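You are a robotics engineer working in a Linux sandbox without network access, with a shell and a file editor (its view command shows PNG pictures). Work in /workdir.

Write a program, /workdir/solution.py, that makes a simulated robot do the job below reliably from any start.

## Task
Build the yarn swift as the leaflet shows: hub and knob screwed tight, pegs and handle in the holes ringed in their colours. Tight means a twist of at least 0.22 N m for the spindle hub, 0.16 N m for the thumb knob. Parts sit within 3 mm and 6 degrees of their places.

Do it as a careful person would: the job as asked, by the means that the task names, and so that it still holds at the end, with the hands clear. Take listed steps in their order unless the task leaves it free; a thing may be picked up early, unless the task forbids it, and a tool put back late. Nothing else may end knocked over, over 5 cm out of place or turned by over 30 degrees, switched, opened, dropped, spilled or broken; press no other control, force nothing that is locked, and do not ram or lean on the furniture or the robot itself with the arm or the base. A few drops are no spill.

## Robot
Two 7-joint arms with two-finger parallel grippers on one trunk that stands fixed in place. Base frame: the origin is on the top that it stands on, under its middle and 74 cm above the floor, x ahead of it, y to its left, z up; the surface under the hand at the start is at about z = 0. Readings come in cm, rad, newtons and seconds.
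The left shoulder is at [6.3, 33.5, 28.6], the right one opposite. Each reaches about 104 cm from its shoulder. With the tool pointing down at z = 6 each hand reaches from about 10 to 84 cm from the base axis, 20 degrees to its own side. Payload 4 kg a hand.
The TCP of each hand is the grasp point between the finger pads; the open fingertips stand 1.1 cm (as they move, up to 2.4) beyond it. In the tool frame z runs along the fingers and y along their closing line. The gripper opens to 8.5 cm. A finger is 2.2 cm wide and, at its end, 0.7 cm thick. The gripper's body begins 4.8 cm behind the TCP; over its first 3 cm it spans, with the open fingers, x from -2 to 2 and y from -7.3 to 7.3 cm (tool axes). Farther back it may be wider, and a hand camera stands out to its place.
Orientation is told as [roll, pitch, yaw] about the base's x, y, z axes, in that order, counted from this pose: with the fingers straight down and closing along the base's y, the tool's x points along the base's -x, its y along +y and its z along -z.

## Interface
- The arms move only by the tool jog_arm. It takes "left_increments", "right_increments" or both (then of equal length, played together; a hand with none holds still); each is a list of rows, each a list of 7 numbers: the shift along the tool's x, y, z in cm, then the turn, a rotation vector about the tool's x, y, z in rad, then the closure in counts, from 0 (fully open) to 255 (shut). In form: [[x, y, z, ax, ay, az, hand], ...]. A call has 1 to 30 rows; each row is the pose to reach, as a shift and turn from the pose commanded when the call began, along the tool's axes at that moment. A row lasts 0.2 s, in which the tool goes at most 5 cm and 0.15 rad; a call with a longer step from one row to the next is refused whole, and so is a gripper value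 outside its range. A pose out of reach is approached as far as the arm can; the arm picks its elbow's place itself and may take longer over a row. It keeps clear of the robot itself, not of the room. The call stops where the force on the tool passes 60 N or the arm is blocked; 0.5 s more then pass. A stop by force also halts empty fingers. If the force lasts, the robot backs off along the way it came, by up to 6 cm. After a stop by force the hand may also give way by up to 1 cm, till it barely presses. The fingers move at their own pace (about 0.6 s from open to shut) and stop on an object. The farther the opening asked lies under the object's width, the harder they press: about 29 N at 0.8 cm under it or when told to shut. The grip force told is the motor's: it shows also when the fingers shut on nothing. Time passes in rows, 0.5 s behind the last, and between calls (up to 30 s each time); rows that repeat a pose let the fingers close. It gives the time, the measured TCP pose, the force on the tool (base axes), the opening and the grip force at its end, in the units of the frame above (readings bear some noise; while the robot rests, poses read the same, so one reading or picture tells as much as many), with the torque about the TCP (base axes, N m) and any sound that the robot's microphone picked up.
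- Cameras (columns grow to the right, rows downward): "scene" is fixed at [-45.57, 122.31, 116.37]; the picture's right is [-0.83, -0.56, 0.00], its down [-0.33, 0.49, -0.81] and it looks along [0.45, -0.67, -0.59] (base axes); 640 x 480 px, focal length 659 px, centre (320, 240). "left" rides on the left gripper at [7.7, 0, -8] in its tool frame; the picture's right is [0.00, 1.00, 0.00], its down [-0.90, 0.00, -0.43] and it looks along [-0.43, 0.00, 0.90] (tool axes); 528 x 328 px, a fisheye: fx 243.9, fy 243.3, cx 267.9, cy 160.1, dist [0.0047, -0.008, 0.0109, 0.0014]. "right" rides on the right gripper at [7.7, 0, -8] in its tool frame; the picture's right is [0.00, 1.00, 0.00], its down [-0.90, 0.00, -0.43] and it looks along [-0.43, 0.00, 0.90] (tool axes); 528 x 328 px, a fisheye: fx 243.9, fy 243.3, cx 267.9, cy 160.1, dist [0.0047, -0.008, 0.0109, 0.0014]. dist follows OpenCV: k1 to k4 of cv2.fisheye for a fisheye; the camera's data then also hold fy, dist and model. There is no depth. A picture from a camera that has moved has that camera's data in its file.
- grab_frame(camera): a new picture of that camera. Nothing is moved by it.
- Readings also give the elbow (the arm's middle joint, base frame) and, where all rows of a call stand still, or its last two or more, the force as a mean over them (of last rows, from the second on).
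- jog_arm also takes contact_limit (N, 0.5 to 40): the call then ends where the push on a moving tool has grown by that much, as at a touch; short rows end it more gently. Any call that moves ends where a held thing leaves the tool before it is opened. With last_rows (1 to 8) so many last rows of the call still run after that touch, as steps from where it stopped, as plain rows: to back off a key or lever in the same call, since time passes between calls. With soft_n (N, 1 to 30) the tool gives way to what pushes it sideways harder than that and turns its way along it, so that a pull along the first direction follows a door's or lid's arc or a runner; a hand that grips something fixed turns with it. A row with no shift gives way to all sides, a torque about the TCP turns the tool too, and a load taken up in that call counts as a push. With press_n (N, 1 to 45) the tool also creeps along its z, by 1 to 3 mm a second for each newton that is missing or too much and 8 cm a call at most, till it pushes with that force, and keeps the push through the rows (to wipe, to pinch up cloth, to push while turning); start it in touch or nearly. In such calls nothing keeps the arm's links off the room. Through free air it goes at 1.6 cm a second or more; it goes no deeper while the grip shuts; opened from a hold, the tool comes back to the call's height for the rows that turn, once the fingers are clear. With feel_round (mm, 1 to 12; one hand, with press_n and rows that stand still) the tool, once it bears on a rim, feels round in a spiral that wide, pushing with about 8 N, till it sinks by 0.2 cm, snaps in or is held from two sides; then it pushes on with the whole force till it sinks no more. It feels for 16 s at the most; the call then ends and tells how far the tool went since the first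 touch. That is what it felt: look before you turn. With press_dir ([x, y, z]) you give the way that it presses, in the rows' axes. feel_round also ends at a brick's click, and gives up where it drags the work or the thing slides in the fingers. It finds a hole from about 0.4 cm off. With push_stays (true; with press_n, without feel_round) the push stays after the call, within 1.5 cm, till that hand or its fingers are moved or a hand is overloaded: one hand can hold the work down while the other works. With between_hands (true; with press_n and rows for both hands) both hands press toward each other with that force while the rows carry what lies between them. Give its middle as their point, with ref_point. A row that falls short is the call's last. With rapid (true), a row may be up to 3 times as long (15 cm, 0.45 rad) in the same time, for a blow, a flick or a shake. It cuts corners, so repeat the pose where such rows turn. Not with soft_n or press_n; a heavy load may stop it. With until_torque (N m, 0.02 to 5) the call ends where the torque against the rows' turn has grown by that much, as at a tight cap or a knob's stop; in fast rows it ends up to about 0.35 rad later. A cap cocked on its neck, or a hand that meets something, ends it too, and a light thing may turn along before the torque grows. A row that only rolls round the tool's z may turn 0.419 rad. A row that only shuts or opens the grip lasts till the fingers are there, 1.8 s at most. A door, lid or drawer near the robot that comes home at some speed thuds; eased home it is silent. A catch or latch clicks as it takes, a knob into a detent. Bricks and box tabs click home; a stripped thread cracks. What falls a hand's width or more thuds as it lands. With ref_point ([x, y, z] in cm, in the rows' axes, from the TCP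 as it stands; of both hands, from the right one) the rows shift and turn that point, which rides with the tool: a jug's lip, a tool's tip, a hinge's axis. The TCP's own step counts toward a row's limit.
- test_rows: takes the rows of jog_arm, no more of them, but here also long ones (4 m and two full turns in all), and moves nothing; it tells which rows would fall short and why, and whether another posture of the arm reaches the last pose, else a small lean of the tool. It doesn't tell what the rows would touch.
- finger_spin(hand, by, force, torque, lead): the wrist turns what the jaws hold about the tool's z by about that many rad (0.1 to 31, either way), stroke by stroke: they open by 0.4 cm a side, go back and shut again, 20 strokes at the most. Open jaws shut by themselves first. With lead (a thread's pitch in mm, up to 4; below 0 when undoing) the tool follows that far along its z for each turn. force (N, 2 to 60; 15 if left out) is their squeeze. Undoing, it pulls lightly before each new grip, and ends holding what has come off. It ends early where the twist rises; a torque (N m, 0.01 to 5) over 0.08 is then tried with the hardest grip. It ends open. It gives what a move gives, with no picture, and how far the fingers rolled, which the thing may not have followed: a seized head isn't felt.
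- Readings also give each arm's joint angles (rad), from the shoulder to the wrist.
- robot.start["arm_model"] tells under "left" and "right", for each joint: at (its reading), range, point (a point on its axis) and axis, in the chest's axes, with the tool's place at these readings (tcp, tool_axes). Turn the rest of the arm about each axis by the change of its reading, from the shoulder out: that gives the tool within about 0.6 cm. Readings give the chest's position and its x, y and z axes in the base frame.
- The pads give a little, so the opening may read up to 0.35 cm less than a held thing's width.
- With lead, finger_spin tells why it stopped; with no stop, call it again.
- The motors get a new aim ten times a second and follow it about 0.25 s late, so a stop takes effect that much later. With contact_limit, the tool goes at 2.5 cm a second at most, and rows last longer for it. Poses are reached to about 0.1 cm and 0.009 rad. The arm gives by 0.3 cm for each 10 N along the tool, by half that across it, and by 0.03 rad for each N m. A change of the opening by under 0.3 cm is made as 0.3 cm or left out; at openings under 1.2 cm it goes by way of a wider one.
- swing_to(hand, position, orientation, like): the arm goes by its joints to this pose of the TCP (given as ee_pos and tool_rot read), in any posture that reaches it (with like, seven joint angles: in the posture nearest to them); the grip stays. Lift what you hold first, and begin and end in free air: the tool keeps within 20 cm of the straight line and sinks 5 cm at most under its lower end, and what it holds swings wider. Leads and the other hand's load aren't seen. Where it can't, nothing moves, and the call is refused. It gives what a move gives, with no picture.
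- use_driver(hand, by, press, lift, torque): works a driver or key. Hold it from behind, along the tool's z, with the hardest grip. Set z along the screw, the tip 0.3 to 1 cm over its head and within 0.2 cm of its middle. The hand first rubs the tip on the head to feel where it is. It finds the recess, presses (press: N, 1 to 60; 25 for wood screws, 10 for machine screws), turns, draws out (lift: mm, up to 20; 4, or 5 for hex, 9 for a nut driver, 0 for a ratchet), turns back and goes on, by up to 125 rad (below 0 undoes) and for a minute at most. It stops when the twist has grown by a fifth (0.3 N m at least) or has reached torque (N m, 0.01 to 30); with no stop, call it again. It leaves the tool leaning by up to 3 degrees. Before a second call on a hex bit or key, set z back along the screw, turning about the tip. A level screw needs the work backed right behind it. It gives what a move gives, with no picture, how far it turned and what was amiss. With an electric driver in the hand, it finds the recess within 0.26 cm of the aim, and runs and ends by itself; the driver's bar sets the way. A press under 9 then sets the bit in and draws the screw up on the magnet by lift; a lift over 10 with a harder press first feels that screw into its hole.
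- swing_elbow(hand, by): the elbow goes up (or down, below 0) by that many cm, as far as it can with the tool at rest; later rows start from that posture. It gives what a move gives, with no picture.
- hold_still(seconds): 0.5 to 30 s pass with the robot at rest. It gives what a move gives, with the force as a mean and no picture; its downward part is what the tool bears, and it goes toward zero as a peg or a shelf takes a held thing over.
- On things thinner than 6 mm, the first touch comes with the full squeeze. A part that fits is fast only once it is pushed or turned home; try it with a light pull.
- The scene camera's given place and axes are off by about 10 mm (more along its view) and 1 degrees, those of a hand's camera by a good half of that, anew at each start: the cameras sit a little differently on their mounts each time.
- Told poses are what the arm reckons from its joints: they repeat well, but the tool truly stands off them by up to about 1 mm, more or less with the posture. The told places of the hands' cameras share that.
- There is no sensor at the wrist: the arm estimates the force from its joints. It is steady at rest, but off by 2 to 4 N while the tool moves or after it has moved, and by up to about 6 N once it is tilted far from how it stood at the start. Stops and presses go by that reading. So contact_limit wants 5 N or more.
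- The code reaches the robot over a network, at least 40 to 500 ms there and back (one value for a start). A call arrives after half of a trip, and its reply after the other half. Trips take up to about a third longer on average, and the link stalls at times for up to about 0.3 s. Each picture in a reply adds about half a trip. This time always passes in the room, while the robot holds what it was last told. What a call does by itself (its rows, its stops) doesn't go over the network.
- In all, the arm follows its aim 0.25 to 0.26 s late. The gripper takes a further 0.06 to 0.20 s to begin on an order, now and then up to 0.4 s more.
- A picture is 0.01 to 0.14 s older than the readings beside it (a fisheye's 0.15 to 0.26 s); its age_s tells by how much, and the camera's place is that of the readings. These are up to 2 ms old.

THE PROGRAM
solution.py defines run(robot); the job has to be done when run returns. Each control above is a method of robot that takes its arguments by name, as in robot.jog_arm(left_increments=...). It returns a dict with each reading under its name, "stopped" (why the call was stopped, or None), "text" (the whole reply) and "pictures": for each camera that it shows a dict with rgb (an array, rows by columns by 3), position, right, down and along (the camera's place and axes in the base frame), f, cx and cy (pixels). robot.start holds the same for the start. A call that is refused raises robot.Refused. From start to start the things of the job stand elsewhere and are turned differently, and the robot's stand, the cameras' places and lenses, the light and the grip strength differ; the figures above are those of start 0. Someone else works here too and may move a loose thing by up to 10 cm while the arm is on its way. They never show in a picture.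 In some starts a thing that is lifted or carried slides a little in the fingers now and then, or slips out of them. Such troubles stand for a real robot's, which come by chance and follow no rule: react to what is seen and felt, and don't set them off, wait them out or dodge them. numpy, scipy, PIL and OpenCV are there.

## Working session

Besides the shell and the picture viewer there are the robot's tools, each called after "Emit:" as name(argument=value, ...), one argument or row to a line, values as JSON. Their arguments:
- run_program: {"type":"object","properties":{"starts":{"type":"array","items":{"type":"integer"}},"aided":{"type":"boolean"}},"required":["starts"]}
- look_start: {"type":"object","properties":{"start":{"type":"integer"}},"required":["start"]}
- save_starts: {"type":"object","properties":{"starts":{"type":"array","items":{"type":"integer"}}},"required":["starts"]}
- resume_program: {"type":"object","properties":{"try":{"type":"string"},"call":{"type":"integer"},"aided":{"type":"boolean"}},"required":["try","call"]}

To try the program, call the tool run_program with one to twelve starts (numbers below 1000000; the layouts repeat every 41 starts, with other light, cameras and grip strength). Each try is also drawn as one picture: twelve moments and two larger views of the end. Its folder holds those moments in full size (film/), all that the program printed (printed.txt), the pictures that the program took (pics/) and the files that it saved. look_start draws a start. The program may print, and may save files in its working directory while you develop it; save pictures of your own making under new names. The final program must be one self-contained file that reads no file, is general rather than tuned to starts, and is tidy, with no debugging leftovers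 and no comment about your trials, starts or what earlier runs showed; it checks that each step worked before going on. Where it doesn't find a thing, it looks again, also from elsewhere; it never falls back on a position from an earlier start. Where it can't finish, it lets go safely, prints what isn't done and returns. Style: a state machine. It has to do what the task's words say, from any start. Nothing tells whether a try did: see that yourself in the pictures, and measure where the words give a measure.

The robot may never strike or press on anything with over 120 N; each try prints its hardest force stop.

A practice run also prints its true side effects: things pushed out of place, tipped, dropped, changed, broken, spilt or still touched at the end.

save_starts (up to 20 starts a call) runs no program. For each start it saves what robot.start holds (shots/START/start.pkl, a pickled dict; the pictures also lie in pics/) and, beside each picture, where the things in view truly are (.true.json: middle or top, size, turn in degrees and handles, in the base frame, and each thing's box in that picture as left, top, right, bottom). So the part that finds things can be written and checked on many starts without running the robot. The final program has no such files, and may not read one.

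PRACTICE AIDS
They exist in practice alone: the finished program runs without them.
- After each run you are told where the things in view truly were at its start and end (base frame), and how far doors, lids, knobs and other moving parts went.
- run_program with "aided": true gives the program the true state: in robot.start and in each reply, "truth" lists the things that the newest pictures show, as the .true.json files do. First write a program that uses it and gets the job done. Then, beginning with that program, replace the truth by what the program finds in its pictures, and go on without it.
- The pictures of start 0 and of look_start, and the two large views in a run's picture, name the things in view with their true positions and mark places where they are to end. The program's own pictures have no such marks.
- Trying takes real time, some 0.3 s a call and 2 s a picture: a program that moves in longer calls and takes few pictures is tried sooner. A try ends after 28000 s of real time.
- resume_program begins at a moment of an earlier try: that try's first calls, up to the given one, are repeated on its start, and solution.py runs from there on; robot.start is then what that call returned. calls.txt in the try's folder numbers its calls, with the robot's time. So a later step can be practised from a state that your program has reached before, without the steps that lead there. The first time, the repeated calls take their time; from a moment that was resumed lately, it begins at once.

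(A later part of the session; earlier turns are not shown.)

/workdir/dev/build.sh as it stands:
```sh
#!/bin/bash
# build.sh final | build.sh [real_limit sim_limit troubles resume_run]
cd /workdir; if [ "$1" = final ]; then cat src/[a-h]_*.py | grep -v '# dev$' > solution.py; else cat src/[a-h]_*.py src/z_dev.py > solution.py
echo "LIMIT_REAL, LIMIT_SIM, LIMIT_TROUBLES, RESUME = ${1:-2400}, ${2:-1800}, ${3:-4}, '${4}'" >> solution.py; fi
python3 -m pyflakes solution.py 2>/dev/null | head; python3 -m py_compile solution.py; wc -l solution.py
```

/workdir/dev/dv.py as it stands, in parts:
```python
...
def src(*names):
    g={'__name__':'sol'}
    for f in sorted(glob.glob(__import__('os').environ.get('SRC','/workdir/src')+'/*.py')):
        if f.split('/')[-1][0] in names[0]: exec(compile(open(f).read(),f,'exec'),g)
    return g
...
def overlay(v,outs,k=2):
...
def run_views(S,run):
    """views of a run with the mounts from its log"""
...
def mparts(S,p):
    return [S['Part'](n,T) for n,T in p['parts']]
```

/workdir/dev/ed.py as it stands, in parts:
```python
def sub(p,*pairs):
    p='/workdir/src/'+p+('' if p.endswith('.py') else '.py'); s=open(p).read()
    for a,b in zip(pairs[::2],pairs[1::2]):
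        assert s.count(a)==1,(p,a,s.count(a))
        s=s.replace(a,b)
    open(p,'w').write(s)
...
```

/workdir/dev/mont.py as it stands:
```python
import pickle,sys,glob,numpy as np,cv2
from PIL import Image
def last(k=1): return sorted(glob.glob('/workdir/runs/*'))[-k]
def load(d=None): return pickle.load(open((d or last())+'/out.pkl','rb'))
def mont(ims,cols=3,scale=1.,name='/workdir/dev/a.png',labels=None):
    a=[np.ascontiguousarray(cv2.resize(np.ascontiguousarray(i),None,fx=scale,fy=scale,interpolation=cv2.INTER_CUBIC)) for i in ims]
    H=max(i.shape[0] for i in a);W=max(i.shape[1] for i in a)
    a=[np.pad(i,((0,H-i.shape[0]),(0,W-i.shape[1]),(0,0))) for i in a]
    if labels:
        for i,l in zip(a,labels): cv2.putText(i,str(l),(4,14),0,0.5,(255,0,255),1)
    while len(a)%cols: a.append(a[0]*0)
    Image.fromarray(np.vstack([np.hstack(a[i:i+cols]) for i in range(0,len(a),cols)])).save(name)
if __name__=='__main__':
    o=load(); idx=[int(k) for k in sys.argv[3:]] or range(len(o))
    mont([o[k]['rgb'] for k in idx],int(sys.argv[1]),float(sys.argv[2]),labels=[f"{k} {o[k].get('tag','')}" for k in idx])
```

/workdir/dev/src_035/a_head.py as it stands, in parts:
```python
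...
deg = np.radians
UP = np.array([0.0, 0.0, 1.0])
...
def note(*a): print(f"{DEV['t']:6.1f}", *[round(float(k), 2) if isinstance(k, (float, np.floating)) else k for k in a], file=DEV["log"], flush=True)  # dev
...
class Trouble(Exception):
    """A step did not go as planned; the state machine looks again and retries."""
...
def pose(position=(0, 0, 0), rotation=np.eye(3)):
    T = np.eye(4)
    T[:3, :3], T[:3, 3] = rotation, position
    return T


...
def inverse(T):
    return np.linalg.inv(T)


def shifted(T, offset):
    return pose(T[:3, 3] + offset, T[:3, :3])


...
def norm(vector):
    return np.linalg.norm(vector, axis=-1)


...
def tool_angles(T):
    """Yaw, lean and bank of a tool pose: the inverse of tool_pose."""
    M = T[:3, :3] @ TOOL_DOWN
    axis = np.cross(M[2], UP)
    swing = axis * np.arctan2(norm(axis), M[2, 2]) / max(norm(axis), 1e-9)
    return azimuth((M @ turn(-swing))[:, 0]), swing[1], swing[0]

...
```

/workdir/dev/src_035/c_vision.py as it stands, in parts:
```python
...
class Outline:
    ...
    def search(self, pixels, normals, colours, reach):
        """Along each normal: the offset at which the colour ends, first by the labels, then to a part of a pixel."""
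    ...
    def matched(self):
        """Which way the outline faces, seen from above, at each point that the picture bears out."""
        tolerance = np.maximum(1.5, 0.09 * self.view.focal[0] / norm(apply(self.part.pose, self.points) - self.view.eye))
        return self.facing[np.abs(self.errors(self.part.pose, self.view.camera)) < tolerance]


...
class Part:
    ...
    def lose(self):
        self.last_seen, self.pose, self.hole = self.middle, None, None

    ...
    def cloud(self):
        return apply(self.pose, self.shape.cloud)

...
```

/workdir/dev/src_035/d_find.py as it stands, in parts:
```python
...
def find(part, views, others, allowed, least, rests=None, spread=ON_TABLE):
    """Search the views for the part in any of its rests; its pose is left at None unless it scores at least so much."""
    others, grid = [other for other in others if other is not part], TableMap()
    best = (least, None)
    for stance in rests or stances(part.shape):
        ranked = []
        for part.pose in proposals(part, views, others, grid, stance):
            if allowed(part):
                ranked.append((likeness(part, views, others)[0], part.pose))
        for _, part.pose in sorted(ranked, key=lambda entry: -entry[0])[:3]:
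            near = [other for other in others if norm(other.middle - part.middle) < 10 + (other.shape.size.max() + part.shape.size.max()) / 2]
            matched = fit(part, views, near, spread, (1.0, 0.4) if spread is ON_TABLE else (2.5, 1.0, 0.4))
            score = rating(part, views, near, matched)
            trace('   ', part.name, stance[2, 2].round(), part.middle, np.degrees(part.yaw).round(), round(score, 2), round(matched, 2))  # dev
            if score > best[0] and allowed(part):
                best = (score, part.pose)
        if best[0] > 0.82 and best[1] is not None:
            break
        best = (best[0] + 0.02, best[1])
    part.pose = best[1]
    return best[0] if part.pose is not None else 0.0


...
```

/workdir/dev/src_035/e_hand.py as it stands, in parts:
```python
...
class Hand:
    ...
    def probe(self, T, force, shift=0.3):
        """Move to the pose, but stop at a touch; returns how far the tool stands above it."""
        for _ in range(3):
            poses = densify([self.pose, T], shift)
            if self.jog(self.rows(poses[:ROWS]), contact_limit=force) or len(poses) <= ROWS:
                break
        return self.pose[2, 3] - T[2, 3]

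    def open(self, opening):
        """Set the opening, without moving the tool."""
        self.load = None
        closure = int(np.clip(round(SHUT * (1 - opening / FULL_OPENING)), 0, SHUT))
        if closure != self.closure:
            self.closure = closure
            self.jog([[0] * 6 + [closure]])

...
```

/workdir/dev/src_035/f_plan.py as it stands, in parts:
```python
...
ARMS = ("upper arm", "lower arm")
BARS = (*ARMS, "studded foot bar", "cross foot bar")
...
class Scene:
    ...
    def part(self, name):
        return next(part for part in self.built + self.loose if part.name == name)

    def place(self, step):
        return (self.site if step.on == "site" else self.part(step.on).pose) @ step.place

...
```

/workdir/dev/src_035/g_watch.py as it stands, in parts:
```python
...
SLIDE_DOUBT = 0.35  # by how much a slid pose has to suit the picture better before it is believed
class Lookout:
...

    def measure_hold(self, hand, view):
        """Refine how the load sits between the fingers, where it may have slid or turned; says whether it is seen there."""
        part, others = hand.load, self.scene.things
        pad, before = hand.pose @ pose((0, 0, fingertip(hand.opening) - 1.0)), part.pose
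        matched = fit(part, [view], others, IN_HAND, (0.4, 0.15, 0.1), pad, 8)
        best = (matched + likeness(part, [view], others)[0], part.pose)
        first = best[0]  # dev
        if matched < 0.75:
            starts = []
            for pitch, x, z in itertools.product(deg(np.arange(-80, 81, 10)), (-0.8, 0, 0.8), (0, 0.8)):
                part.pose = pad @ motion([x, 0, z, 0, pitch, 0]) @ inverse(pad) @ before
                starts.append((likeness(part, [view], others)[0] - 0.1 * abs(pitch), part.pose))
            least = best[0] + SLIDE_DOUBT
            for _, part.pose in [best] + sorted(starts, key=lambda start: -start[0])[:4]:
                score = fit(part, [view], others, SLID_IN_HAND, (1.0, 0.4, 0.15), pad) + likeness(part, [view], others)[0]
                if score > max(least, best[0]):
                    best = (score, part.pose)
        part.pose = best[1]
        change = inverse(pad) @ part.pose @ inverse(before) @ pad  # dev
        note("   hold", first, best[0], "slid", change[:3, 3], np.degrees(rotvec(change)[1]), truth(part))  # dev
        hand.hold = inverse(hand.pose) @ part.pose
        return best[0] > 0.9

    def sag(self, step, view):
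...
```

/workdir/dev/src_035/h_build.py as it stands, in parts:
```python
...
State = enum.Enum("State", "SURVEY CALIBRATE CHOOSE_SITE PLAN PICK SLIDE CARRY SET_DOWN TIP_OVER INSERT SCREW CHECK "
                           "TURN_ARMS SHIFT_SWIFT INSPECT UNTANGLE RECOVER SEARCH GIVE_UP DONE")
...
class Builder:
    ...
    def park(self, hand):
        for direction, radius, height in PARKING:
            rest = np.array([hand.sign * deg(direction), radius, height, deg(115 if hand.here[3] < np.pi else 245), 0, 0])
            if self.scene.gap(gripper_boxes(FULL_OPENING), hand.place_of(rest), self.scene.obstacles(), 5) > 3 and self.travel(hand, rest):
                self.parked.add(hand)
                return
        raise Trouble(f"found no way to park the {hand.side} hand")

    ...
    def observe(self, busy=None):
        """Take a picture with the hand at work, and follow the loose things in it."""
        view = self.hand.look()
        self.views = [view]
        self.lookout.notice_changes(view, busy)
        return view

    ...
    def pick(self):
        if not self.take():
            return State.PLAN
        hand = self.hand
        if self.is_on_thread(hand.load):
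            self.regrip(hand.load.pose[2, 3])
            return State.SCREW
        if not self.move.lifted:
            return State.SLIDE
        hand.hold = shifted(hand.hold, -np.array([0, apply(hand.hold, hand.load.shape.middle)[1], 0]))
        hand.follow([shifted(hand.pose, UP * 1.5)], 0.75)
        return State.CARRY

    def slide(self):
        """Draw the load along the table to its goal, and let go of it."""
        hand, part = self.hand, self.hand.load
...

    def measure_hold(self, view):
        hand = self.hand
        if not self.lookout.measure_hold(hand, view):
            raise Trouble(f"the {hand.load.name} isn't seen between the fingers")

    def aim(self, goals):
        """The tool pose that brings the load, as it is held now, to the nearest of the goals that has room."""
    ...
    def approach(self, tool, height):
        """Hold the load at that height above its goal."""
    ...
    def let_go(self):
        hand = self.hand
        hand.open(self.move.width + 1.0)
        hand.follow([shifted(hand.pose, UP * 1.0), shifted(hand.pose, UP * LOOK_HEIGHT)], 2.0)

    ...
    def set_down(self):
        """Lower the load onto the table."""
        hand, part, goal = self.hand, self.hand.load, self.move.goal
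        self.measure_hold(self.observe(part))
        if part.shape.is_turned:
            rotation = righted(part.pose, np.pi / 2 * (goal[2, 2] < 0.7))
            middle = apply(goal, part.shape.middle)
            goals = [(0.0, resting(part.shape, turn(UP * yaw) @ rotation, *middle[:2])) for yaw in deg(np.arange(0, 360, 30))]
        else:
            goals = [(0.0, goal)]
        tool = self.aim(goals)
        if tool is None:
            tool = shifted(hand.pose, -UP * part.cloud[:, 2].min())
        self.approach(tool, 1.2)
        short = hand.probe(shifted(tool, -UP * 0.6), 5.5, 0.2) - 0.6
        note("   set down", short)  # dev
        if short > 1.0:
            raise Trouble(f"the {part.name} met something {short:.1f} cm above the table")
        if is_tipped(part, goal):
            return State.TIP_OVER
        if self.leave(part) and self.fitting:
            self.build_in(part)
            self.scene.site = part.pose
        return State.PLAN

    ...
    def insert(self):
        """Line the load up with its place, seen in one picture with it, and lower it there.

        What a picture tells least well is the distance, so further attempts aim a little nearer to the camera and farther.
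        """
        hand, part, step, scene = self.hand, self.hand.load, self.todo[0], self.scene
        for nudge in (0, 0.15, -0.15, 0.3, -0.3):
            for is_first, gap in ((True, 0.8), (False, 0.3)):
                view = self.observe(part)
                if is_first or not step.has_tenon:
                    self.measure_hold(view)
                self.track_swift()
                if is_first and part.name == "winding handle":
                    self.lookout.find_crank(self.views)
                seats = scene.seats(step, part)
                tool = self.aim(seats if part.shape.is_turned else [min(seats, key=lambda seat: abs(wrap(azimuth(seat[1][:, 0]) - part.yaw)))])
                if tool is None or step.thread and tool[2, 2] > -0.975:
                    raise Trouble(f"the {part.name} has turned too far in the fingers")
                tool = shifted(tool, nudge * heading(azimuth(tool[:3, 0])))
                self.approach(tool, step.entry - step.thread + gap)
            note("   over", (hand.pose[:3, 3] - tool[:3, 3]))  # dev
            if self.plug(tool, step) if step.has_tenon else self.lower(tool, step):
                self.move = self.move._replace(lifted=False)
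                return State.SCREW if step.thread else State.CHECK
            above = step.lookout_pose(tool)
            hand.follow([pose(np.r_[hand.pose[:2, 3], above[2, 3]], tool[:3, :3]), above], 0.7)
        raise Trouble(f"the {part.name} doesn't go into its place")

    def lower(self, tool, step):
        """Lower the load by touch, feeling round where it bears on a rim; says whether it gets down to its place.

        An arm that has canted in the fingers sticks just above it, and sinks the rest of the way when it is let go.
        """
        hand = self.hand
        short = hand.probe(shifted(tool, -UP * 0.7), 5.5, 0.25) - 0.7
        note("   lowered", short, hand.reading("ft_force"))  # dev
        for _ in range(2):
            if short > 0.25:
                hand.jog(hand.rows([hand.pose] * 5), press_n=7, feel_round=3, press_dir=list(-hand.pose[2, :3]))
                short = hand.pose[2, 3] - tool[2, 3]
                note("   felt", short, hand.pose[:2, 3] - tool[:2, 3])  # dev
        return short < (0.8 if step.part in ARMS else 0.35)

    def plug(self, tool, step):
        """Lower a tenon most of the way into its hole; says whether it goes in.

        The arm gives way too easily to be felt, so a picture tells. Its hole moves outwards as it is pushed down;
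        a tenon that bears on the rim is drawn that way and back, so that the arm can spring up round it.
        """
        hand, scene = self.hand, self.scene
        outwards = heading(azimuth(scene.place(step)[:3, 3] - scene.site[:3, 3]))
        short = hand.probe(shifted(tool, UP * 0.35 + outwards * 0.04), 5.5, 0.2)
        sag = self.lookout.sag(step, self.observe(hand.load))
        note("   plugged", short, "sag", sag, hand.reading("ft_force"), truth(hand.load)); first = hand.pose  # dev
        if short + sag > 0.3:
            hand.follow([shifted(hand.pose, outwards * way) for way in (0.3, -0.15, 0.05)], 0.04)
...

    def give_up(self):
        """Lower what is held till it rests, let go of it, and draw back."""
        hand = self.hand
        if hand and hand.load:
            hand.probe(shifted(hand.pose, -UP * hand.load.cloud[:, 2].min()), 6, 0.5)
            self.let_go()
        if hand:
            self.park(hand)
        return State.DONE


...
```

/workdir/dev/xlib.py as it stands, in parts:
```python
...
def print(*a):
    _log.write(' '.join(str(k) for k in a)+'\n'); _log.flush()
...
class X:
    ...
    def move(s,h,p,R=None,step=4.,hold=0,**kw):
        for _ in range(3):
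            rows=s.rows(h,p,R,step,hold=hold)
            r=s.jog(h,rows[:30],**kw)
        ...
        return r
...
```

View /workdir/dev/a.png

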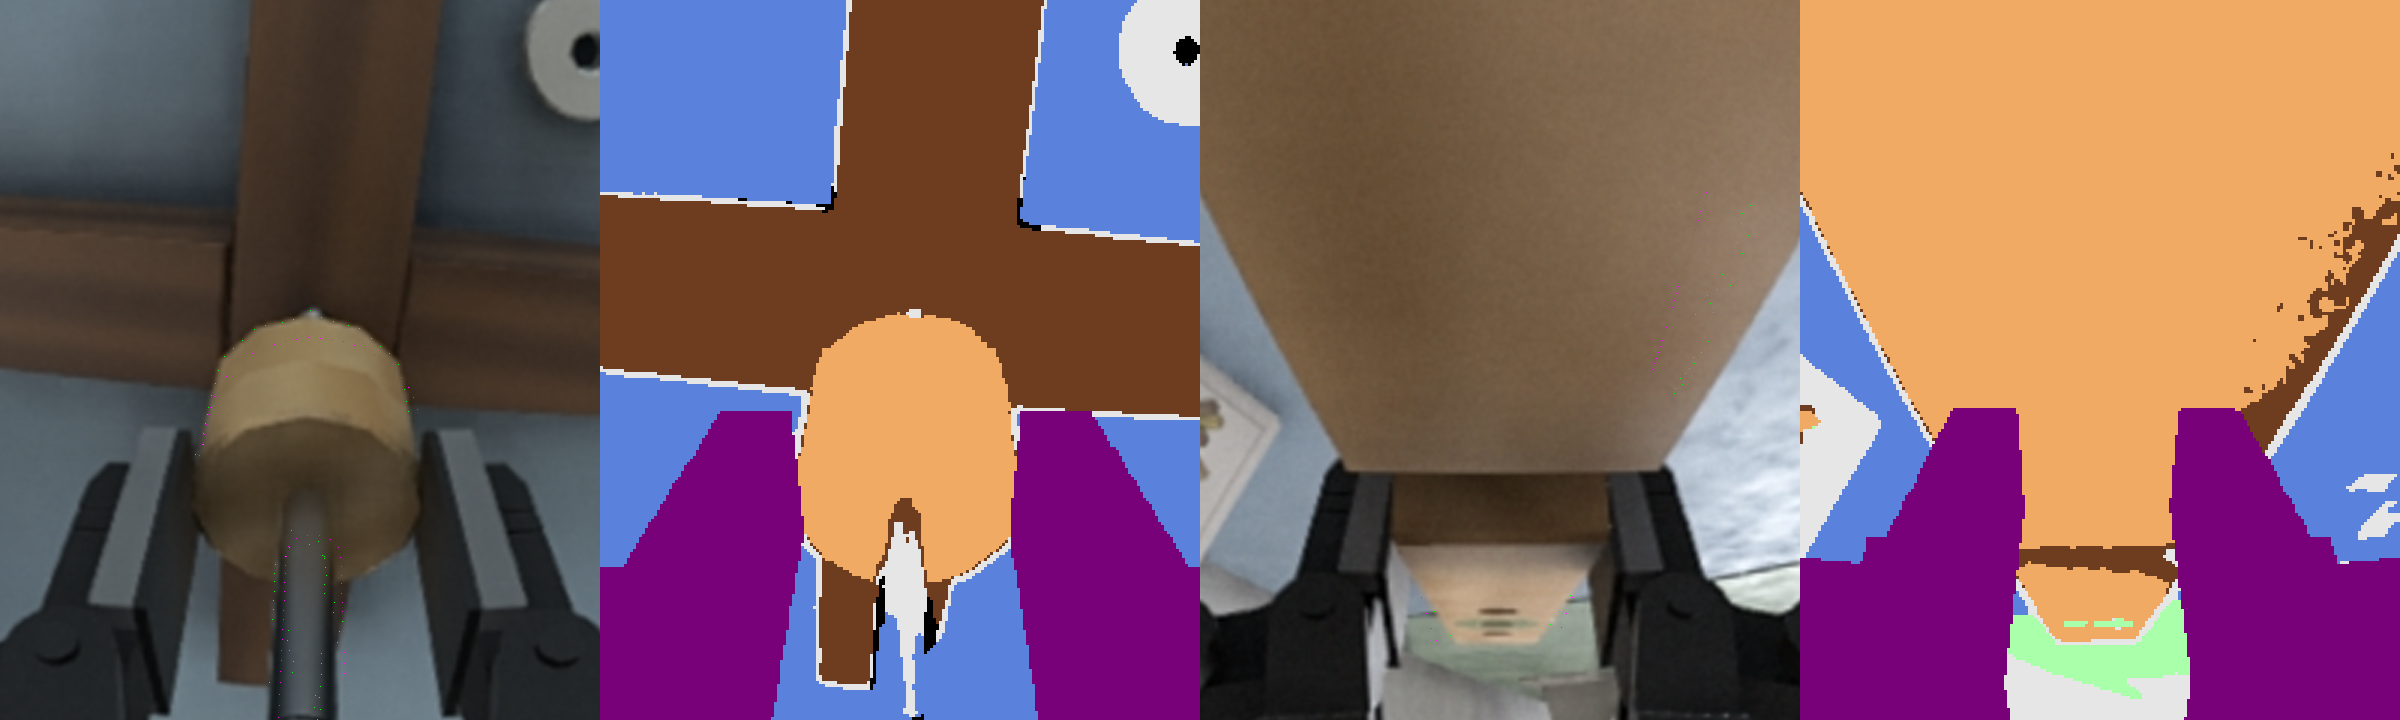

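```bash
cd /workdir/dev; cat > t27.py <<'E'
"""t27.py run:t : in-hand fit of the load from several starts"""
from dv import *
S=src('abcdefg'); run,t=sys.argv[1].split(':'); name=sys.argv[2]
o,H,at=run_views(S,run); v=at(float(t))[0]
P=mparts(S,v.p); part=min([p for p in P if p.name==name],key=lambda p:np.linalg.norm(p.middle-v.tool[:3,3])); oth=[p for p in P if p is not part]
tr=min([x for x in v.p['truth'] if x['name']==name],key=lambda x:np.linalg.norm(part.middle-x['centre']))
print(tr, v.hand.opening)
pad=v.tool@S['pose']((0,0,S['fingertip'](v.hand.opening)-1)); b=part.pose; ims=[]
for z in (0,0.4,0.8,1.2):
  for sp,re in (('IN_HAND',(0.4,.15,.1)),('SLID_IN_HAND',(1,.4,.15))):
    part.pose=pad@S['motion']([0,0,z,0,0,0])@S['inverse'](pad)@b; l0=S['likeness'](part,[v],P)[0]
    m=S['fit'](part,[v],P,S[sp],re,pad,8); ol=S['Outline'](v,part,oth,0.15)
    print(z,sp,'l0 %.2f m %.2f like %.2f'%(l0,m,S['likeness'](part,[v],P)[0]),len(ol.sought),len(ol.matched()),part.middle-tr['centre'],np.degrees(np.arccos(part.pose[2,2])).round(1))
    if z in(0,0.8) and sp=='IN_HAND': k=5; ims.append(cv2.dilate(overlay(v,[S['Outline'](v,part,oth,0.4)],k),np.ones((3,3),np.uint8))[140*k:300*k,210*k:330*k])
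mont(ims,2,1)
E
python3 t27.py 035_start91:227.8 "spindle hub"
```

```text
{'name': 'spindle hub', 'centre': [25.9, -6.2, 9.5], 'size': [3.6, 3.6, 8.0], 'yaw': 75.0, 'tilt': 0, 'foot_top_z': [5.5, 13.5]} 3.56
0 IN_HAND l0 0.95 m 0.53 like 0.99 93 48 [-0.14  0.17  0.93] 0.6
0 SLID_IN_HAND l0 0.95 m 0.72 like 0.96 97 68 [-0.04 -0.22 -0.2 ] 0.5
0.4 IN_HAND l0 0.96 m 0.53 like 0.97 96 51 [-0.12  0.08  0.63] 0.3
0.4 SLID_IN_HAND l0 0.96 m 0.73 like 0.96 98 65 [-0.06 -0.11 -0.18] 2.4
0.8 IN_HAND l0 0.97 m 0.68 like 0.96 97 69 [-0.08 -0.04  0.  ] 1.4
0.8 SLID_IN_HAND l0 0.97 m 0.72 like 0.96 99 68 [-0.05 -0.2  -0.2 ] 0.9
1.2 IN_HAND l0 0.96 m 0.67 like 0.96 100 69 [-0.07 -0.1  -0.14] 1.6
1.2 SLID_IN_HAND l0 0.96 m 0.71 like 0.96 102 68 [-0.05 -0.19 -0.2 ] 1.1
```

View /workdir/dev/a.png

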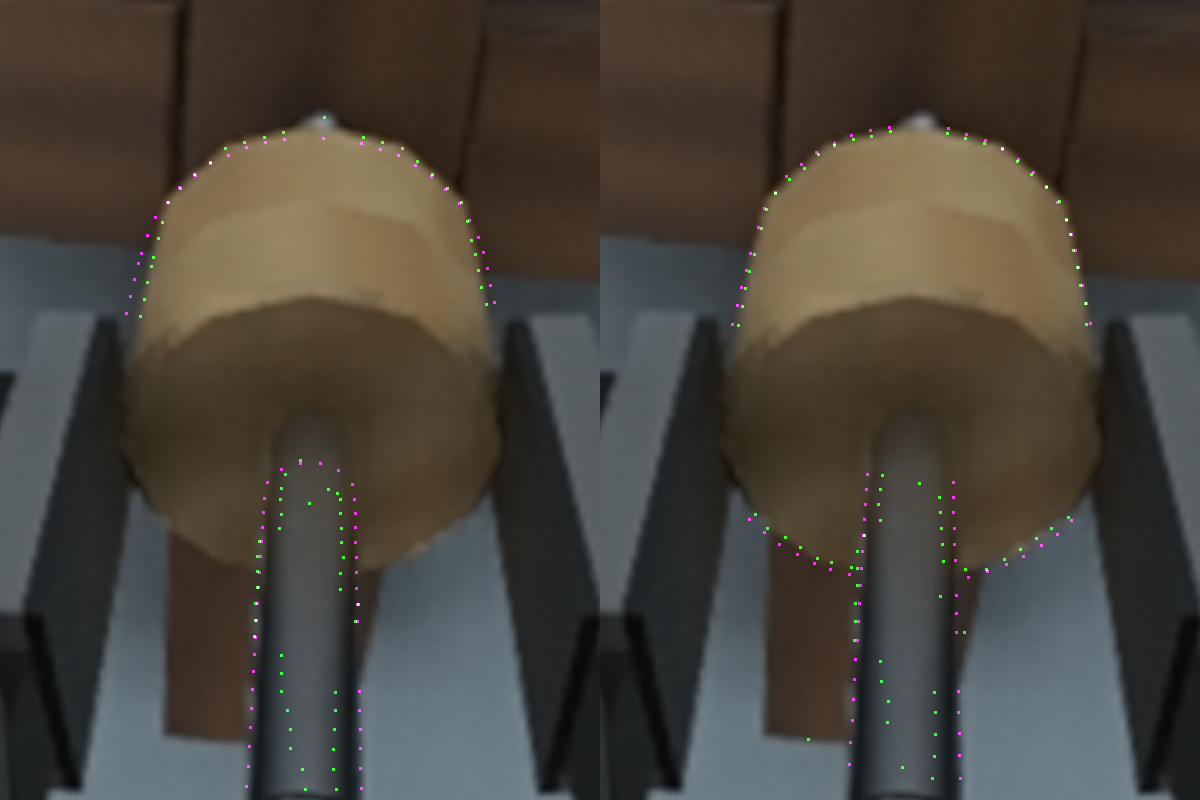

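```bash
cd /workdir/dev; cat > t28.py <<'E'
"""t28.py kinds run... : first and best slid in-hand fits against the truth"""
from dv import *
import itertools
S=src('abcdefg'); kinds=sys.argv[1].split(',')
for run in sys.argv[2:]:
  try: o,H,at=run_views(S,run)
  except Exception as e: print(run,'ERR',e); continue
  for l in open(f'/workdir/runs/{run}/log.txt'):
    if ' hold ' not in l or '[' not in l: continue
    k=[k for k in kinds if '['+k in l]
    if not k: continue
    t=float(l.split()[0]); vs=at(t)
    if not vs: continue
    v=vs[0]; P=mparts(S,v.p); part=min([p for p in P if p.name.startswith(k[0])],key=lambda p:np.linalg.norm(p.middle-v.tool[:3,3]))
    trs=[x for x in v.p['truth'] if x['name']==part.name]
    if not trs: continue
    tr=min(trs,key=lambda x:np.linalg.norm(part.middle-x['centre']))
    pad=v.tool@S['pose']((0,0,S['fingertip'](v.hand.opening)-1)); b=part.pose
    m=S['fit'](part,[v],P,S['IN_HAND'],(0.4,.15,.1),pad,8); f=m+S['likeness'](part,[v],P)[0]; e0=part.middle-tr['centre']; p0=part.pose; out=''
    for part.pose in (p0,pad@S['motion']([0,0,0.8,0,0,0])@S['inverse'](pad)@b):
      s=S['fit'](part,[v],P,S['SLID_IN_HAND'],(1,.4,.15),pad)+S['likeness'](part,[v],P)[0]
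      ch=S['inverse'](pad)@part.pose@S['inverse'](p0)@pad
      out+=' | gain %.2f dz %.2f err %.2f %.2f'%(s-f,ch[2,3],np.linalg.norm((part.middle-tr['centre'])[:2]),(part.middle-tr['centre'])[2])
    print(run,t,k[0],'m %.2f first %.2f err %.2f %.2f'%(m,f,np.linalg.norm(e0[:2]),e0[2]),out,flush=True)
E
cd /workdir/runs; A=$(ls -d 032_* 034_*); B=$(ls -d 033_* 035_*); cd ../dev; export OMP_NUM_THREADS=1; (python3 t28.py spindle,thumb $A > t28a.txt 2>&1 &) ; (python3 t28.py spindle,thumb $B > t28b.txt 2>&1 &); cd /workdir; grep -h " hold " runs/03[2345]_*/log.txt | awk '$3!=$4' | sed -e 's/  */ /g' | cut -c1-150 | head -50; echo; grep -h " hold " runs/03[2345]_*/log.txt | python3 -c "
import sys,re
for l in sys.stdin:
    m=re.search(r'\[(\w+) \[(.*?)\]',l[l.index(']'):])
    if m:
        e=list(map(float,m.group(2).split()))
        if max(map(abs,e))>0.45: print(re.sub(' +',' ',l.strip()))
"
```

```text
 173.6 hold 0.2 1.35 slid [1. 0.07 2.1 ] 4.77 [spindle [0.2 0.51 0.01] tilt 4.8/4]
 436.7 hold 1.27 1.92 slid [ 0.02 -0.02 1.53] -0.18 [lower [-0.04 0.05 0.08] y-0.2 tilt 0.1/0]
1182.1 hold 1.0 1.48 slid [ 0.24 -0.04 0.61] 14.57 [skein [-0.19 0.26 -0.55] tilt 14.7/0]
 114.8 hold 0.82 1.61 slid [-2.84 0.3 2.61] 0.45 [studded [-0.04 0.11 0.01] y-1.2 tilt 1.2/0]
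 179.5 hold 1.0 1.55 slid [-0.51 0.09 0.67] -30.11 [spindle [-0.09 0.26 -0.39] tilt 30.5/28]
 743.8 hold 0.55 1.24 slid [ 0.98 -0.14 -0.56] 9.33 [lower [-0.39 -1.1 0.01] y-0.8 tilt 9.5/8]
1063.3 hold 0.73 1.43 slid [ 0.46 -0.19 2.96] -9.26 [skein [-0.09 0.65 0.49] tilt 8.7/3]
 985.7 hold 0.51 1.26 slid [0.81 0.17 1.26] -17.8 [skein [ 0.39 -0.49 2.15] tilt 18.0/3]
 996.7 hold 1.28 1.78 slid [-0.54 -0.05 0.34] 11.14 [skein [ 0.23 -0.07 0.89] tilt 11.2/15]
1079.8 hold 0.89 1.49 slid [1.07 0.16 0.75] -24.34 [winding [-0.09 0.85 -0.62] tilt 24.6/179]
 543.3 hold 1.09 1.81 slid [0.31 0.08 1.43] 0.05 [lower [ 0.01 -0.16 0.04] y-0.4 tilt 0.1/0]
 266.3 hold 0.73 1.35 slid [-0.5 0.35 -1.22] 44.17 [spindle [ 0.44 -1.54 0.08] tilt 44.9/13]
 228.7 hold 1.47 1.88 slid [-0.44 0.01 2.07] -1.23 [spindle [-0. 0.11 0.04] tilt 1.2/0]
 544.6 hold 0.99 1.77 slid [-0.18 -0.04 -0.02] 16.56 [lower [ 0.1 -0.11 0.07] y0.1 tilt 16.9/17]
 913.7 hold 0.7 1.2 slid [-0.23 0.11 0.46] 14.71 [skein [ 0.17 -0.07 2.91] tilt 15.3/2]

173.6 hold 0.2 1.35 slid [1. 0.07 2.1 ] 4.77 [spindle [0.2 0.51 0.01] tilt 4.8/4]
1182.1 hold 1.0 1.48 slid [ 0.24 -0.04 0.61] 14.57 [skein [-0.19 0.26 -0.55] tilt 14.7/0]
1027.3 hold 1.61 1.61 slid [ 0.13 -0.04 0.08] 1.26 [skein [0. 0.09 0.48] tilt 1.4/1]
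743.8 hold 0.55 1.24 slid [ 0.98 -0.14 -0.56] 9.33 [lower [-0.39 -1.1 0.01] y-0.8 tilt 9.5/8]
747.5 hold 1.13 1.13 slid [ 0.01 -0.01 -0.06] -0.1 [lower [-0.44 -1.1 -0.13] y-0.7 tilt 0.3/2]
776.3 hold 0.49 0.49 slid [-0.16 -0.08 -0.25] -0.87 [lower [-0.38 -1.23 -0.6 ] y-0.7 tilt 1.5/7]
786.3 hold 0.26 0.26 slid [-0.34 -0.02 -0.59] -3.46 [lower [ 0.08 -1.39 -0.16] y-1.0 tilt 3.1/9]
1063.3 hold 0.73 1.43 slid [ 0.46 -0.19 2.96] -9.26 [skein [-0.09 0.65 0.49] tilt 8.7/3]
985.7 hold 0.51 1.26 slid [0.81 0.17 1.26] -17.8 [skein [ 0.39 -0.49 2.15] tilt 18.0/3]
996.7 hold 1.28 1.78 slid [-0.54 -0.05 0.34] 11.14 [skein [ 0.23 -0.07 0.89] tilt 11.2/15]
1079.8 hold 0.89 1.49 slid [1.07 0.16 0.75] -24.34 [winding [-0.09 0.85 -0.62] tilt 24.6/179]
1092.0 hold 1.56 1.56 slid [ 0.05 -0.08 0.04] 0.3 [winding [-0.24 1.05 -0.08] tilt 0.5/154]
227.8 hold 1.52 1.52 slid [ 0.19 -0.11 0.15] 0.65 [spindle [-0.14 0.17 0.94] tilt 0.7/0]
230.0 hold 1.52 1.52 slid [ 0.06 -0.01 0.06] 0.25 [spindle [-0.15 0.24 0.91] tilt 0.2/0]
257.6 hold 1.57 1.57 slid [-0.11 0.04 -0.02] -0.47 [spindle [-0.16 0.19 0.76] tilt 0.3/1]
266.3 hold 0.73 1.35 slid [-0.5 0.35 -1.22] 44.17 [spindle [ 0.44 -1.54 0.08] tilt 44.9/13]
913.7 hold 0.7 1.2 slid [-0.23 0.11 0.46] 14.71 [skein [ 0.17 -0.07 2.91] tilt 15.3/2]
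```

```bash
cd /workdir; grep -l CRASH runs/035_*/log.txt; grep -c "SHIFT_SWIFT\|leant" runs/035_*/log.txt | tr '\n' ' '; for r in runs/035_*; do echo "== $r"; grep -h TROUBLE $r/log.txt | grep -v "slipped out" | cut -c1-130 | head -8; done
```

```text
runs/035_start101/log.txt:1 runs/035_start105/log.txt:0 runs/035_start108/log.txt:0 runs/035_start110/log.txt:0 runs/035_start125/log.txt:0 runs/035_start43/log.txt:0 runs/035_start82/log.txt:0 runs/035_start85/log.txt:1 runs/035_start87/log.txt:0 runs/035_start91/log.txt:0 runs/035_start94/log.txt:0 runs/035_start96/log.txt:0 == runs/035_start101
== runs/035_start105
 173.8 TROUBLE PICK the fingers found 0.0 cm where the spindle hub is 3.6 cm wide 
 182.0 TROUBLE PICK the spindle hub isn't where it was 
== runs/035_start108
== runs/035_start110
 557.5 TROUBLE PICK the fingers found 0.0 cm where the bearing ring is 3.1 cm wide 
 567.0 TROUBLE PICK the bearing ring isn't where it was 
 776.3 TROUBLE INSERT the lower arm isn't seen between the fingers 
 786.3 TROUBLE SET_DOWN the lower arm isn't seen between the fingers 
 790.2 TROUBLE RECOVER found no place to put the lower arm down 
 793.4 TROUBLE RECOVER found no place to put the lower arm down 
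 796.7 TROUBLE RECOVER found no place to put the lower arm down 
 799.9 TROUBLE RECOVER found no place to put the lower arm down 
== runs/035_start125
1057.3 TROUBLE INSERT injected drop didn't fall 
== runs/035_start43
 979.7 TROUBLE INSERT injected drop didn't fall 
 991.2 TROUBLE SET_DOWN the skein peg met something 1.1 cm above the table 
== runs/035_start82
== runs/035_start85
1079.8 TROUBLE INSERT the winding handle has turned too far in the fingers 
== runs/035_start87
== runs/035_start91
 259.8 TROUBLE INSERT the swift isn't where it stood 
 268.1 TROUBLE SET_DOWN the arm stopped short (stopped in row 4 (right hand): the force on the tool passed its limit at 63 N (the 
 275.5 TROUBLE CARRY the arm stopped short (stopped in row 20 (right hand): the force on the tool passed its limit at 85 N (the re
 280.6 TROUBLE CARRY the arm stopped short (stopped in row 8 (right hand): the held thing left the tool; the commanded pose is now
 854.3 TROUBLE PICK the fingers found 0.0 cm where the thumb knob is 3.4 cm wide 
 861.8 TROUBLE PICK the thumb knob isn't where it was 
1229.9 TROUBLE CARRY injected drop didn't fall 
1339.1 TROUBLE PLAN found no way to take the skein peg 
== runs/035_start94
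== runs/035_start96
 224.1 TROUBLE CARRY injected drop didn't fall 
 907.8 TROUBLE CARRY injected drop didn't fall 
```

```bash
cd /workdir/dev; sleep 45; pgrep -f t28.py | wc -l; cat t28a.txt t28b.txt | wc -l; for k in spindle thumb; do echo $k; cat t28a.txt t28b.txt | grep " $k " | awk '{g=($13>$21)?$13:$21; print g, $0}' | sort -rn | head -14 | cut -c1-170; done
```

```text
0
266
spindle
1.09 032_start10 173.6 spindle m 0.12 first 0.21 err 1.65 0.34  | gain 0.24 dz -2.56 err 3.06 3.24 | gain 1.09 dz 2.52 err 0.16 -0.87
0.69 035_start96 228.7 spindle m 0.23 first 1.12 err 0.55 1.98  | gain 0.43 dz 0.90 err 0.18 1.08 | gain 0.69 dz 1.68 err 0.11 0.27
0.43 035_start91 266.3 spindle m 0.04 first 0.72 err 0.42 -0.60  | gain 0.43 dz -0.43 err 0.27 -0.19 | gain -0.23 dz 1.71 err 1.52 -2.33
0.23 033_start50 184.4 spindle m 0.77 first 1.73 err 0.22 -0.02  | gain 0.23 dz 0.44 err 0.50 -0.69 | gain 0.23 dz 0.45 err 0.52 -0.68
0.17 035_start91 227.8 spindle m 0.53 first 1.51 err 0.22 0.93  | gain 0.17 dz 1.13 err 0.20 -0.20 | gain 0.17 dz 1.13 err 0.21 -0.20
0.14 033_start53 179.5 spindle m 0.24 first 0.94 err 1.06 1.19  | gain 0.14 dz -0.29 err 1.11 1.55 | gain 0.01 dz 2.41 err 0.16 -1.38
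0.13 032_start27 202.4 spindle m 0.43 first 1.37 err 0.12 -0.01  | gain 0.13 dz 0.11 err 0.23 0.10 | gain 0.12 dz 0.14 err 0.27 0.08
0.12 034_start45 185.8 spindle m 0.63 first 1.58 err 0.08 -0.11  | gain 0.12 dz 0.28 err 0.74 -0.41 | gain -0.05 dz 0.16 err 0.08 -0.28
0.11 035_start91 230.0 spindle m 0.55 first 1.53 err 0.28 0.91  | gain 0.11 dz 1.07 err 0.09 -0.17 | gain 0.10 dz 1.07 err 0.09 -0.17
0.11 034_start45 155.6 spindle m 0.40 first 1.20 err 0.04 -0.08  | gain 0.11 dz 0.89 err 0.51 -0.92 | gain 0.11 dz 0.95 err 0.55 -0.99
0.11 032_start16 186.2 spindle m 0.41 first 1.23 err 0.33 -0.18  | gain 0.07 dz 0.50 err 0.59 -0.77 | gain 0.11 dz 0.51 err 0.59 -0.78
0.10 034_start50 258.4 spindle m 0.69 first 1.66 err 0.07 -0.16  | gain 0.10 dz 0.23 err 0.52 -0.41 | gain 0.02 dz 0.23 err 0.12 -0.39
0.10 033_start44 160.7 spindle m 0.42 first 1.42 err 0.37 0.02  | gain 0.10 dz -0.34 err 0.28 0.11 | gain -0.09 dz 0.23 err 0.49 -0.04
0.09 035_start91 257.6 spindle m 0.60 first 1.57 err 0.25 0.76  | gain 0.08 dz 0.93 err 0.52 -0.17 | gain 0.09 dz 0.84 err 0.13 -0.09
thumb
0.14 035_start105 902.4 thumb m 0.66 first 1.44 err 0.15 -0.01  | gain 0.03 dz 0.02 err 0.16 -0.02 | gain 0.14 dz 0.33 err 0.54 -0.05
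0.08 034_start43 624.8 thumb m 0.47 first 1.32 err 0.04 -0.04  | gain -0.36 dz 0.94 err 0.52 -0.82 | gain 0.08 dz -0.01 err 0.15 0.03
0.06 035_start101 711.4 thumb m 0.91 first 1.71 err 0.10 0.08  | gain 0.06 dz -0.10 err 0.06 0.17 | gain 0.04 dz -0.09 err 0.06 0.17
0.06 032_start24 730.6 thumb m 0.64 first 1.13 err 0.13 -0.01  | gain 0.06 dz -0.01 err 0.15 0.00 | gain -0.35 dz 1.59 err 0.05 -1.61
0.06 032_start15 577.1 thumb m 0.92 first 1.77 err 0.14 0.04  | gain 0.06 dz -0.01 err 0.12 0.06 | gain 0.06 dz 0.00 err 0.13 0.04
0.05 032_start27 688.5 thumb m 0.82 first 1.64 err 0.08 0.02  | gain 0.05 dz 0.00 err 0.08 0.02 | gain 0.05 dz 0.02 err 0.07 0.00
0.05 032_start11 625.1 thumb m 0.88 first 1.73 err 0.11 0.08  | gain 0.00 dz -0.01 err 0.11 0.08 | gain 0.05 dz 0.00 err 0.11 0.08
0.04 035_start43 622.8 thumb m 0.80 first 1.65 err 0.07 0.00  | gain -0.02 dz -0.02 err 0.12 0.05 | gain 0.04 dz 0.02 err 0.14 0.03
0.03 035_start105 938.6 thumb m 0.95 first 1.80 err 0.08 -0.01  | gain 0.03 dz 0.00 err 0.08 -0.01 | gain 0.00 dz 0.01 err 0.08 -0.02
0.03 035_start105 863.5 thumb m 0.82 first 1.59 err 0.06 -0.06  | gain 0.03 dz -0.08 err 0.08 0.02 | gain -0.16 dz 1.21 err 0.76 -1.27
0.03 034_start57 674.9 thumb m 0.94 first 1.79 err 0.07 -0.08  | gain 0.01 dz 0.04 err 0.09 -0.12 | gain 0.03 dz 0.03 err 0.08 -0.12
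0.03 034_start45 595.6 thumb m 0.95 first 1.80 err 0.06 -0.07  | gain 0.03 dz -0.01 err 0.06 -0.06 | gain 0.01 dz 0.01 err 0.06 -0.09
0.03 034_start43 718.1 thumb m 0.93 first 1.78 err 0.13 -0.04  | gain 0.02 dz 0.03 err 0.13 -0.07 | gain 0.03 dz 0.03 err 0.13 -0.07
0.03 033_start70 683.2 thumb m 0.90 first 1.72 err 0.08 0.07  | gain 0.01 dz -0.02 err 0.09 0.09 | gain 0.03 dz -0.01 err 0.08 0.08
```

```bash
cd /workdir; cat src/z_dev.py; cat dev/ed.py
```

```text
import pickle, time, traceback, sys, glob, types
class Watchdog(BaseException): pass
class Guard:
    def __init__(s, robot): s.robot, s.start, s.Refused, s.t0, s.n = robot, robot.start, robot.Refused, time.time(), 0
    def __getattr__(s, name):
        def call(**kw):
            s.n += 1
            if s.n > 1500 or time.time() - s.t0 > LIMIT_REAL or DEV["t"] > LIMIT_SIM or DEV.get("troubles", 0) > LIMIT_TROUBLES:
                raise Watchdog(f"calls {s.n} real {time.time() - s.t0:.0f} sim {DEV['t']} troubles {DEV.get('troubles')}")
            reply = getattr(s.robot, name)(**kw)
            DEV["calls"] = s.n
            return reply
        return call
class Saver(pickle.Pickler):
    def persistent_id(s, o):
        if isinstance(o, Guard): return ("robot",)
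        if isinstance(o, Shape): return next((("shape", k) for k, v in SHAPES.items() if v is o), None)
        if isinstance(o, type) and globals().get(o.__name__) is o and o.__module__ == __name__: return ("class", o.__name__)
        if isinstance(o, View): return ("view",)
        if isinstance(o, Step): return ("step", next(k for k, v in enumerate(STEPS) if v is o))
class Loader(pickle.Unpickler):
    def persistent_load(s, k):
        return s.robot if k[0] == "robot" else SHAPES[k[1]] if k[0] == "shape" else globals()[k[1]] if k[0] == "class" else STEPS[k[1]] if k[0] == "step" else None
_plan = Builder.plan
def plan(self):
    try:
        for k in ("pictures", "truth"): self.hands[0].readings.pop(k, None)
        Saver(open(f"state_{DEV['t']:07.1f}.pkl", "wb")).dump(self); note("   saved, call", DEV.get("calls"), "real", time.time() - self.robot.t0)
    except Exception as e: note("save failed", repr(e))
    return _plan(self)
Builder.plan = plan
def run(robot):
    DEV["log"] = open("log.txt", "w"); robot = Guard(robot)
    try:
        if robot.start["time_s"] > 5:
            DEV["t"] = robot.start["time_s"]
            name = min(glob.glob(f"/workdir/runs/{RESUME}/state_*.pkl"), key=lambda n: abs(float(n[-11:-4]) - DEV["t"])); note(name)
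            loader = Loader(open(name, "rb")); loader.robot = robot; builder = loader.load(); builder.views = []; builder.readings = builder.hands[0].readings; builder.put_off = getattr(builder, "put_off", set()); DEV["scene"] = builder.scene
            builder.hands[0].readings.update(robot.start); builder.run(State.PLAN)
        else:
            Builder(robot).run()
    except (Exception, Watchdog): note(traceback.format_exc()); print(traceback.format_exc()[-500:])
    note("END real", time.time() - robot.t0)
    pickle.dump(DEV["pics"], open("out.pkl", "wb"))
DROPS = 0
_carry, _insert = Builder.carry, Builder.insert
def drop_due(self, phase):
    if "drops" not in DEV:
        rng = DEV["rng"] = np.random.default_rng(int(abs(self.hands[0].correction[:3, 3]).sum() * 1e6))
        DEV["drops"] = {int(k): ("carry" if rng.random() < 0.7 or k == 0 else "insert") for k in rng.choice(13, DROPS, replace=False)}; note("DROPS", DEV["drops"])
    n = len(self.scene.built)
    return DEV["drops"].get(n) == phase and DEV["drops"].pop(n)
def drop(hand, rows, width):
    loose = int(SHUT * (1 - (width + 0.8) / FULL_OPENING)); note("INJECT", hand.load.name, len(rows))
    rows = rows[:-2] + [r[:6] + [loose] for r in rows[-2:] + rows[-1:] * 2] + [rows[-1]] * 4
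    hand.jog(rows); hand.jog([[0] * 6 + [SHUT]])
    raise Trouble("injected drop didn't fall")
def carry(self):
    hand = self.hand
    if self.fitting and drop_due(self, "carry"):
        def follow_(poses, shift=ROW_SHIFT, angle=ROW_TURN):
            del hand.follow
            poses = densify([hand.pose, *poses], shift, angle); poses = poses[:DEV["rng"].integers(2, len(poses) + 2)]
            while len(poses) > 22: hand.jog(hand.rows(poses[:20])); poses = poses[20:]
            drop(hand, hand.rows(poses), self.move.width)
        hand.follow = follow_
    try: return _carry(self)
    finally: hand.__dict__.pop("follow", None)
def insert(self):
    if drop_due(self, "insert"): drop(self.hand, self.hand.rows([self.hand.pose] * 2), self.move.width)
    return _insert(self)
Builder.carry, Builder.insert = carry, insert
def sub(p,*pairs):
    p='/workdir/src/'+p+('' if p.endswith('.py') else '.py'); s=open(p).read()
    for a,b in zip(pairs[::2],pairs[1::2]):
        assert s.count(a)==1,(p,a,s.count(a))
        s=s.replace(a,b)
    open(p,'w').write(s)
def fn(p,name,new):
    """replace the def called name (up to the next def/class/comment rule at the same or lower indent)"""
    import re
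    p='/workdir/src/'+p+('' if p.endswith('.py') else '.py'); s=open(p).read()
    m=list(re.finditer(r'^( *)def %s\('%name,s,re.M)); assert len(m)==1,(name,len(m)); m=m[0]
    n=re.compile(r'\n+^ {0,%d}[^ \n]'%len(m.group(1)),re.M).search(s,m.end())
    e=n.start() if n else len(s)-1
    open(p,'w').write(s[:m.start()]+new.strip('\n')+s[e:])
```

```bash
cd /workdir/dev; cat > e40.py <<'E'
from ed import *
sub('g_watch','''    def measure_hold(self, hand, view):
''','''    def measure_hold(self, hand, view, doubt=SLIDE_DOUBT):
''','least = best[0] + SLIDE_DOUBT','least = best[0] + doubt',
'''        part.pose = best[1]
        change = inverse(pad)''','''        is_seen = best[0] > 0.9
        part.pose = best[1] if is_seen else before
        change = inverse(pad)''','''        return best[0] > 0.9
''','''        return is_seen
''')
sub('h_build','''    def measure_hold(self, view):
        hand = self.hand
        if not self.lookout.measure_hold(hand, view):
            raise Trouble(f"the {hand.load.name} isn't seen between the fingers")

''','',
'''        """Lower the load onto the table."""
        hand, part, goal = self.hand, self.hand.load, self.move.goal
        self.measure_hold(self.observe(part))
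''','''        """Lower the load onto the table; by touch from higher up if the picture doesn't tell how it is held."""
        hand, part, goal = self.hand, self.hand.load, self.move.goal
        is_seen = self.lookout.measure_hold(hand, self.observe(part))
''','''        self.approach(tool, 1.2)
''','''        self.approach(tool, 1.2 if is_seen else 4.0)
''','''        if short > 1.0:
            raise Trouble(f"the {part.name} met''','''        if short > 1.0 and is_seen:
            raise Trouble(f"the {part.name} met''',
'''                if is_first or not step.has_tenon:
                    self.measure_hold(view)
''','''                if (is_first or not step.has_tenon) and not self.lookout.measure_hold(hand, view):
                    raise Trouble(f"the {part.name} isn't seen between the fingers")
''','''                if tool is None or step.thread and tool[2, 2] > -0.975:
''','''                if tool is None or step.thread and tool[2, 2] > -0.975 or part.name in BARS and tool_angles(tool)[1] < -deg(33):
''','''            if self.plug(tool, step) if step.has_tenon else self.lower(tool, step):
                self.move = self.move._replace(lifted=False)
                return State.SCREW if step.thread else State.CHECK
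''','''            is_home = self.plug(tool, step) if step.has_tenon else self.lower(tool, step)
            if is_home or not step.has_tenon and self.is_on_pin(step):
                self.move = self.move._replace(lifted=False)
                return State.SCREW if is_home and step.thread else State.CHECK
''','''        """Lower the load by touch, feeling round where it bears on a rim; says whether it gets down to its place.

        An arm that has canted in the fingers sticks just above it, and sinks the rest of the way when it is let go.
        """
''','''        """Lower the load by touch, feeling round where it bears on a rim; says whether it gets down to its place."""
''','''        return short < (0.8 if step.part in ARMS else 0.35)

''','''        return short < (0.8 if step.part in ARMS else 0.35)

    def is_on_pin(self, step):
        """Whether a load that stops the hand too high is on its stud or spindle all the same, and so can be let go.

        It may have slid down in the fingers, or have canted and stuck; then it sinks the rest of the way by itself.
        """
        part = self.hand.load
        is_seen = self.lookout.measure_hold(self.hand, self.observe(part), doubt=0.0)
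        off = (part.pose - self.scene.place(step))[:3, 3]
        note("   on pin?", is_seen, off)  # dev
        return is_seen and norm(off[:2]) < 0.8 and off[2] < max(step.thread + 0.15, step.entry - 0.7)

''','''                return State.CARRY
            raise Trouble(f"found no place to put the {part.name} down")
''','''                return State.CARRY
            self.put_down_here()
            raise Trouble(f"found no good place for the {part.name}")
''','''    def give_up(self):
        """Lower what is held till it rests, let go of it, and draw back."""
        hand = self.hand
        if hand and hand.load:
            hand.probe(shifted(hand.pose, -UP * hand.load.cloud[:, 2].min()), 6, 0.5)
            self.let_go()
        if hand:
            self.park(hand)
        return State.DONE
''','''    def put_down_here(self):
        """Lower the load till it rests, and let go of it."""
        hand, part = self.hand, self.hand.load
        hand.probe(shifted(hand.pose, -UP * part.cloud[:, 2].min()), 6, 0.5)
        self.let_go()
        part.lose()

    def give_up(self):
        """Let go of what is held, and draw back."""
        hand = self.hand
        if hand and hand.load:
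            self.put_down_here()
        if hand:
            self.park(hand)
        return State.DONE
''')
E
python3 e40.py; cd ..; dev/build.sh 900 900 6 035_start110; grep -n "saved" runs/035_start110/log.txt | tail -2; grep -n "saved" runs/035_start91/log.txt | sed -n 1,8p
```

```text
2607 solution.py
174: 586.3    saved, call 287 real 781.83
194: 624.9    saved, call 308 real 829.76
28:  72.2    saved, call 42 real 130.28
42: 108.9    saved, call 64 real 172.15
60: 148.2    saved, call 88 real 222.64
71: 177.8    saved, call 106 real 260.7
82: 204.4    saved, call 124 real 297.78
133: 299.8    saved, call 173 real 454.82
170: 518.9    saved, call 270 real 793.25
189: 547.9    saved, call 290 real 833.35
```

```bash
cd /workdir; dev/build.sh 260 900 6 '035_start*'
```

```text
2607 solution.py
```

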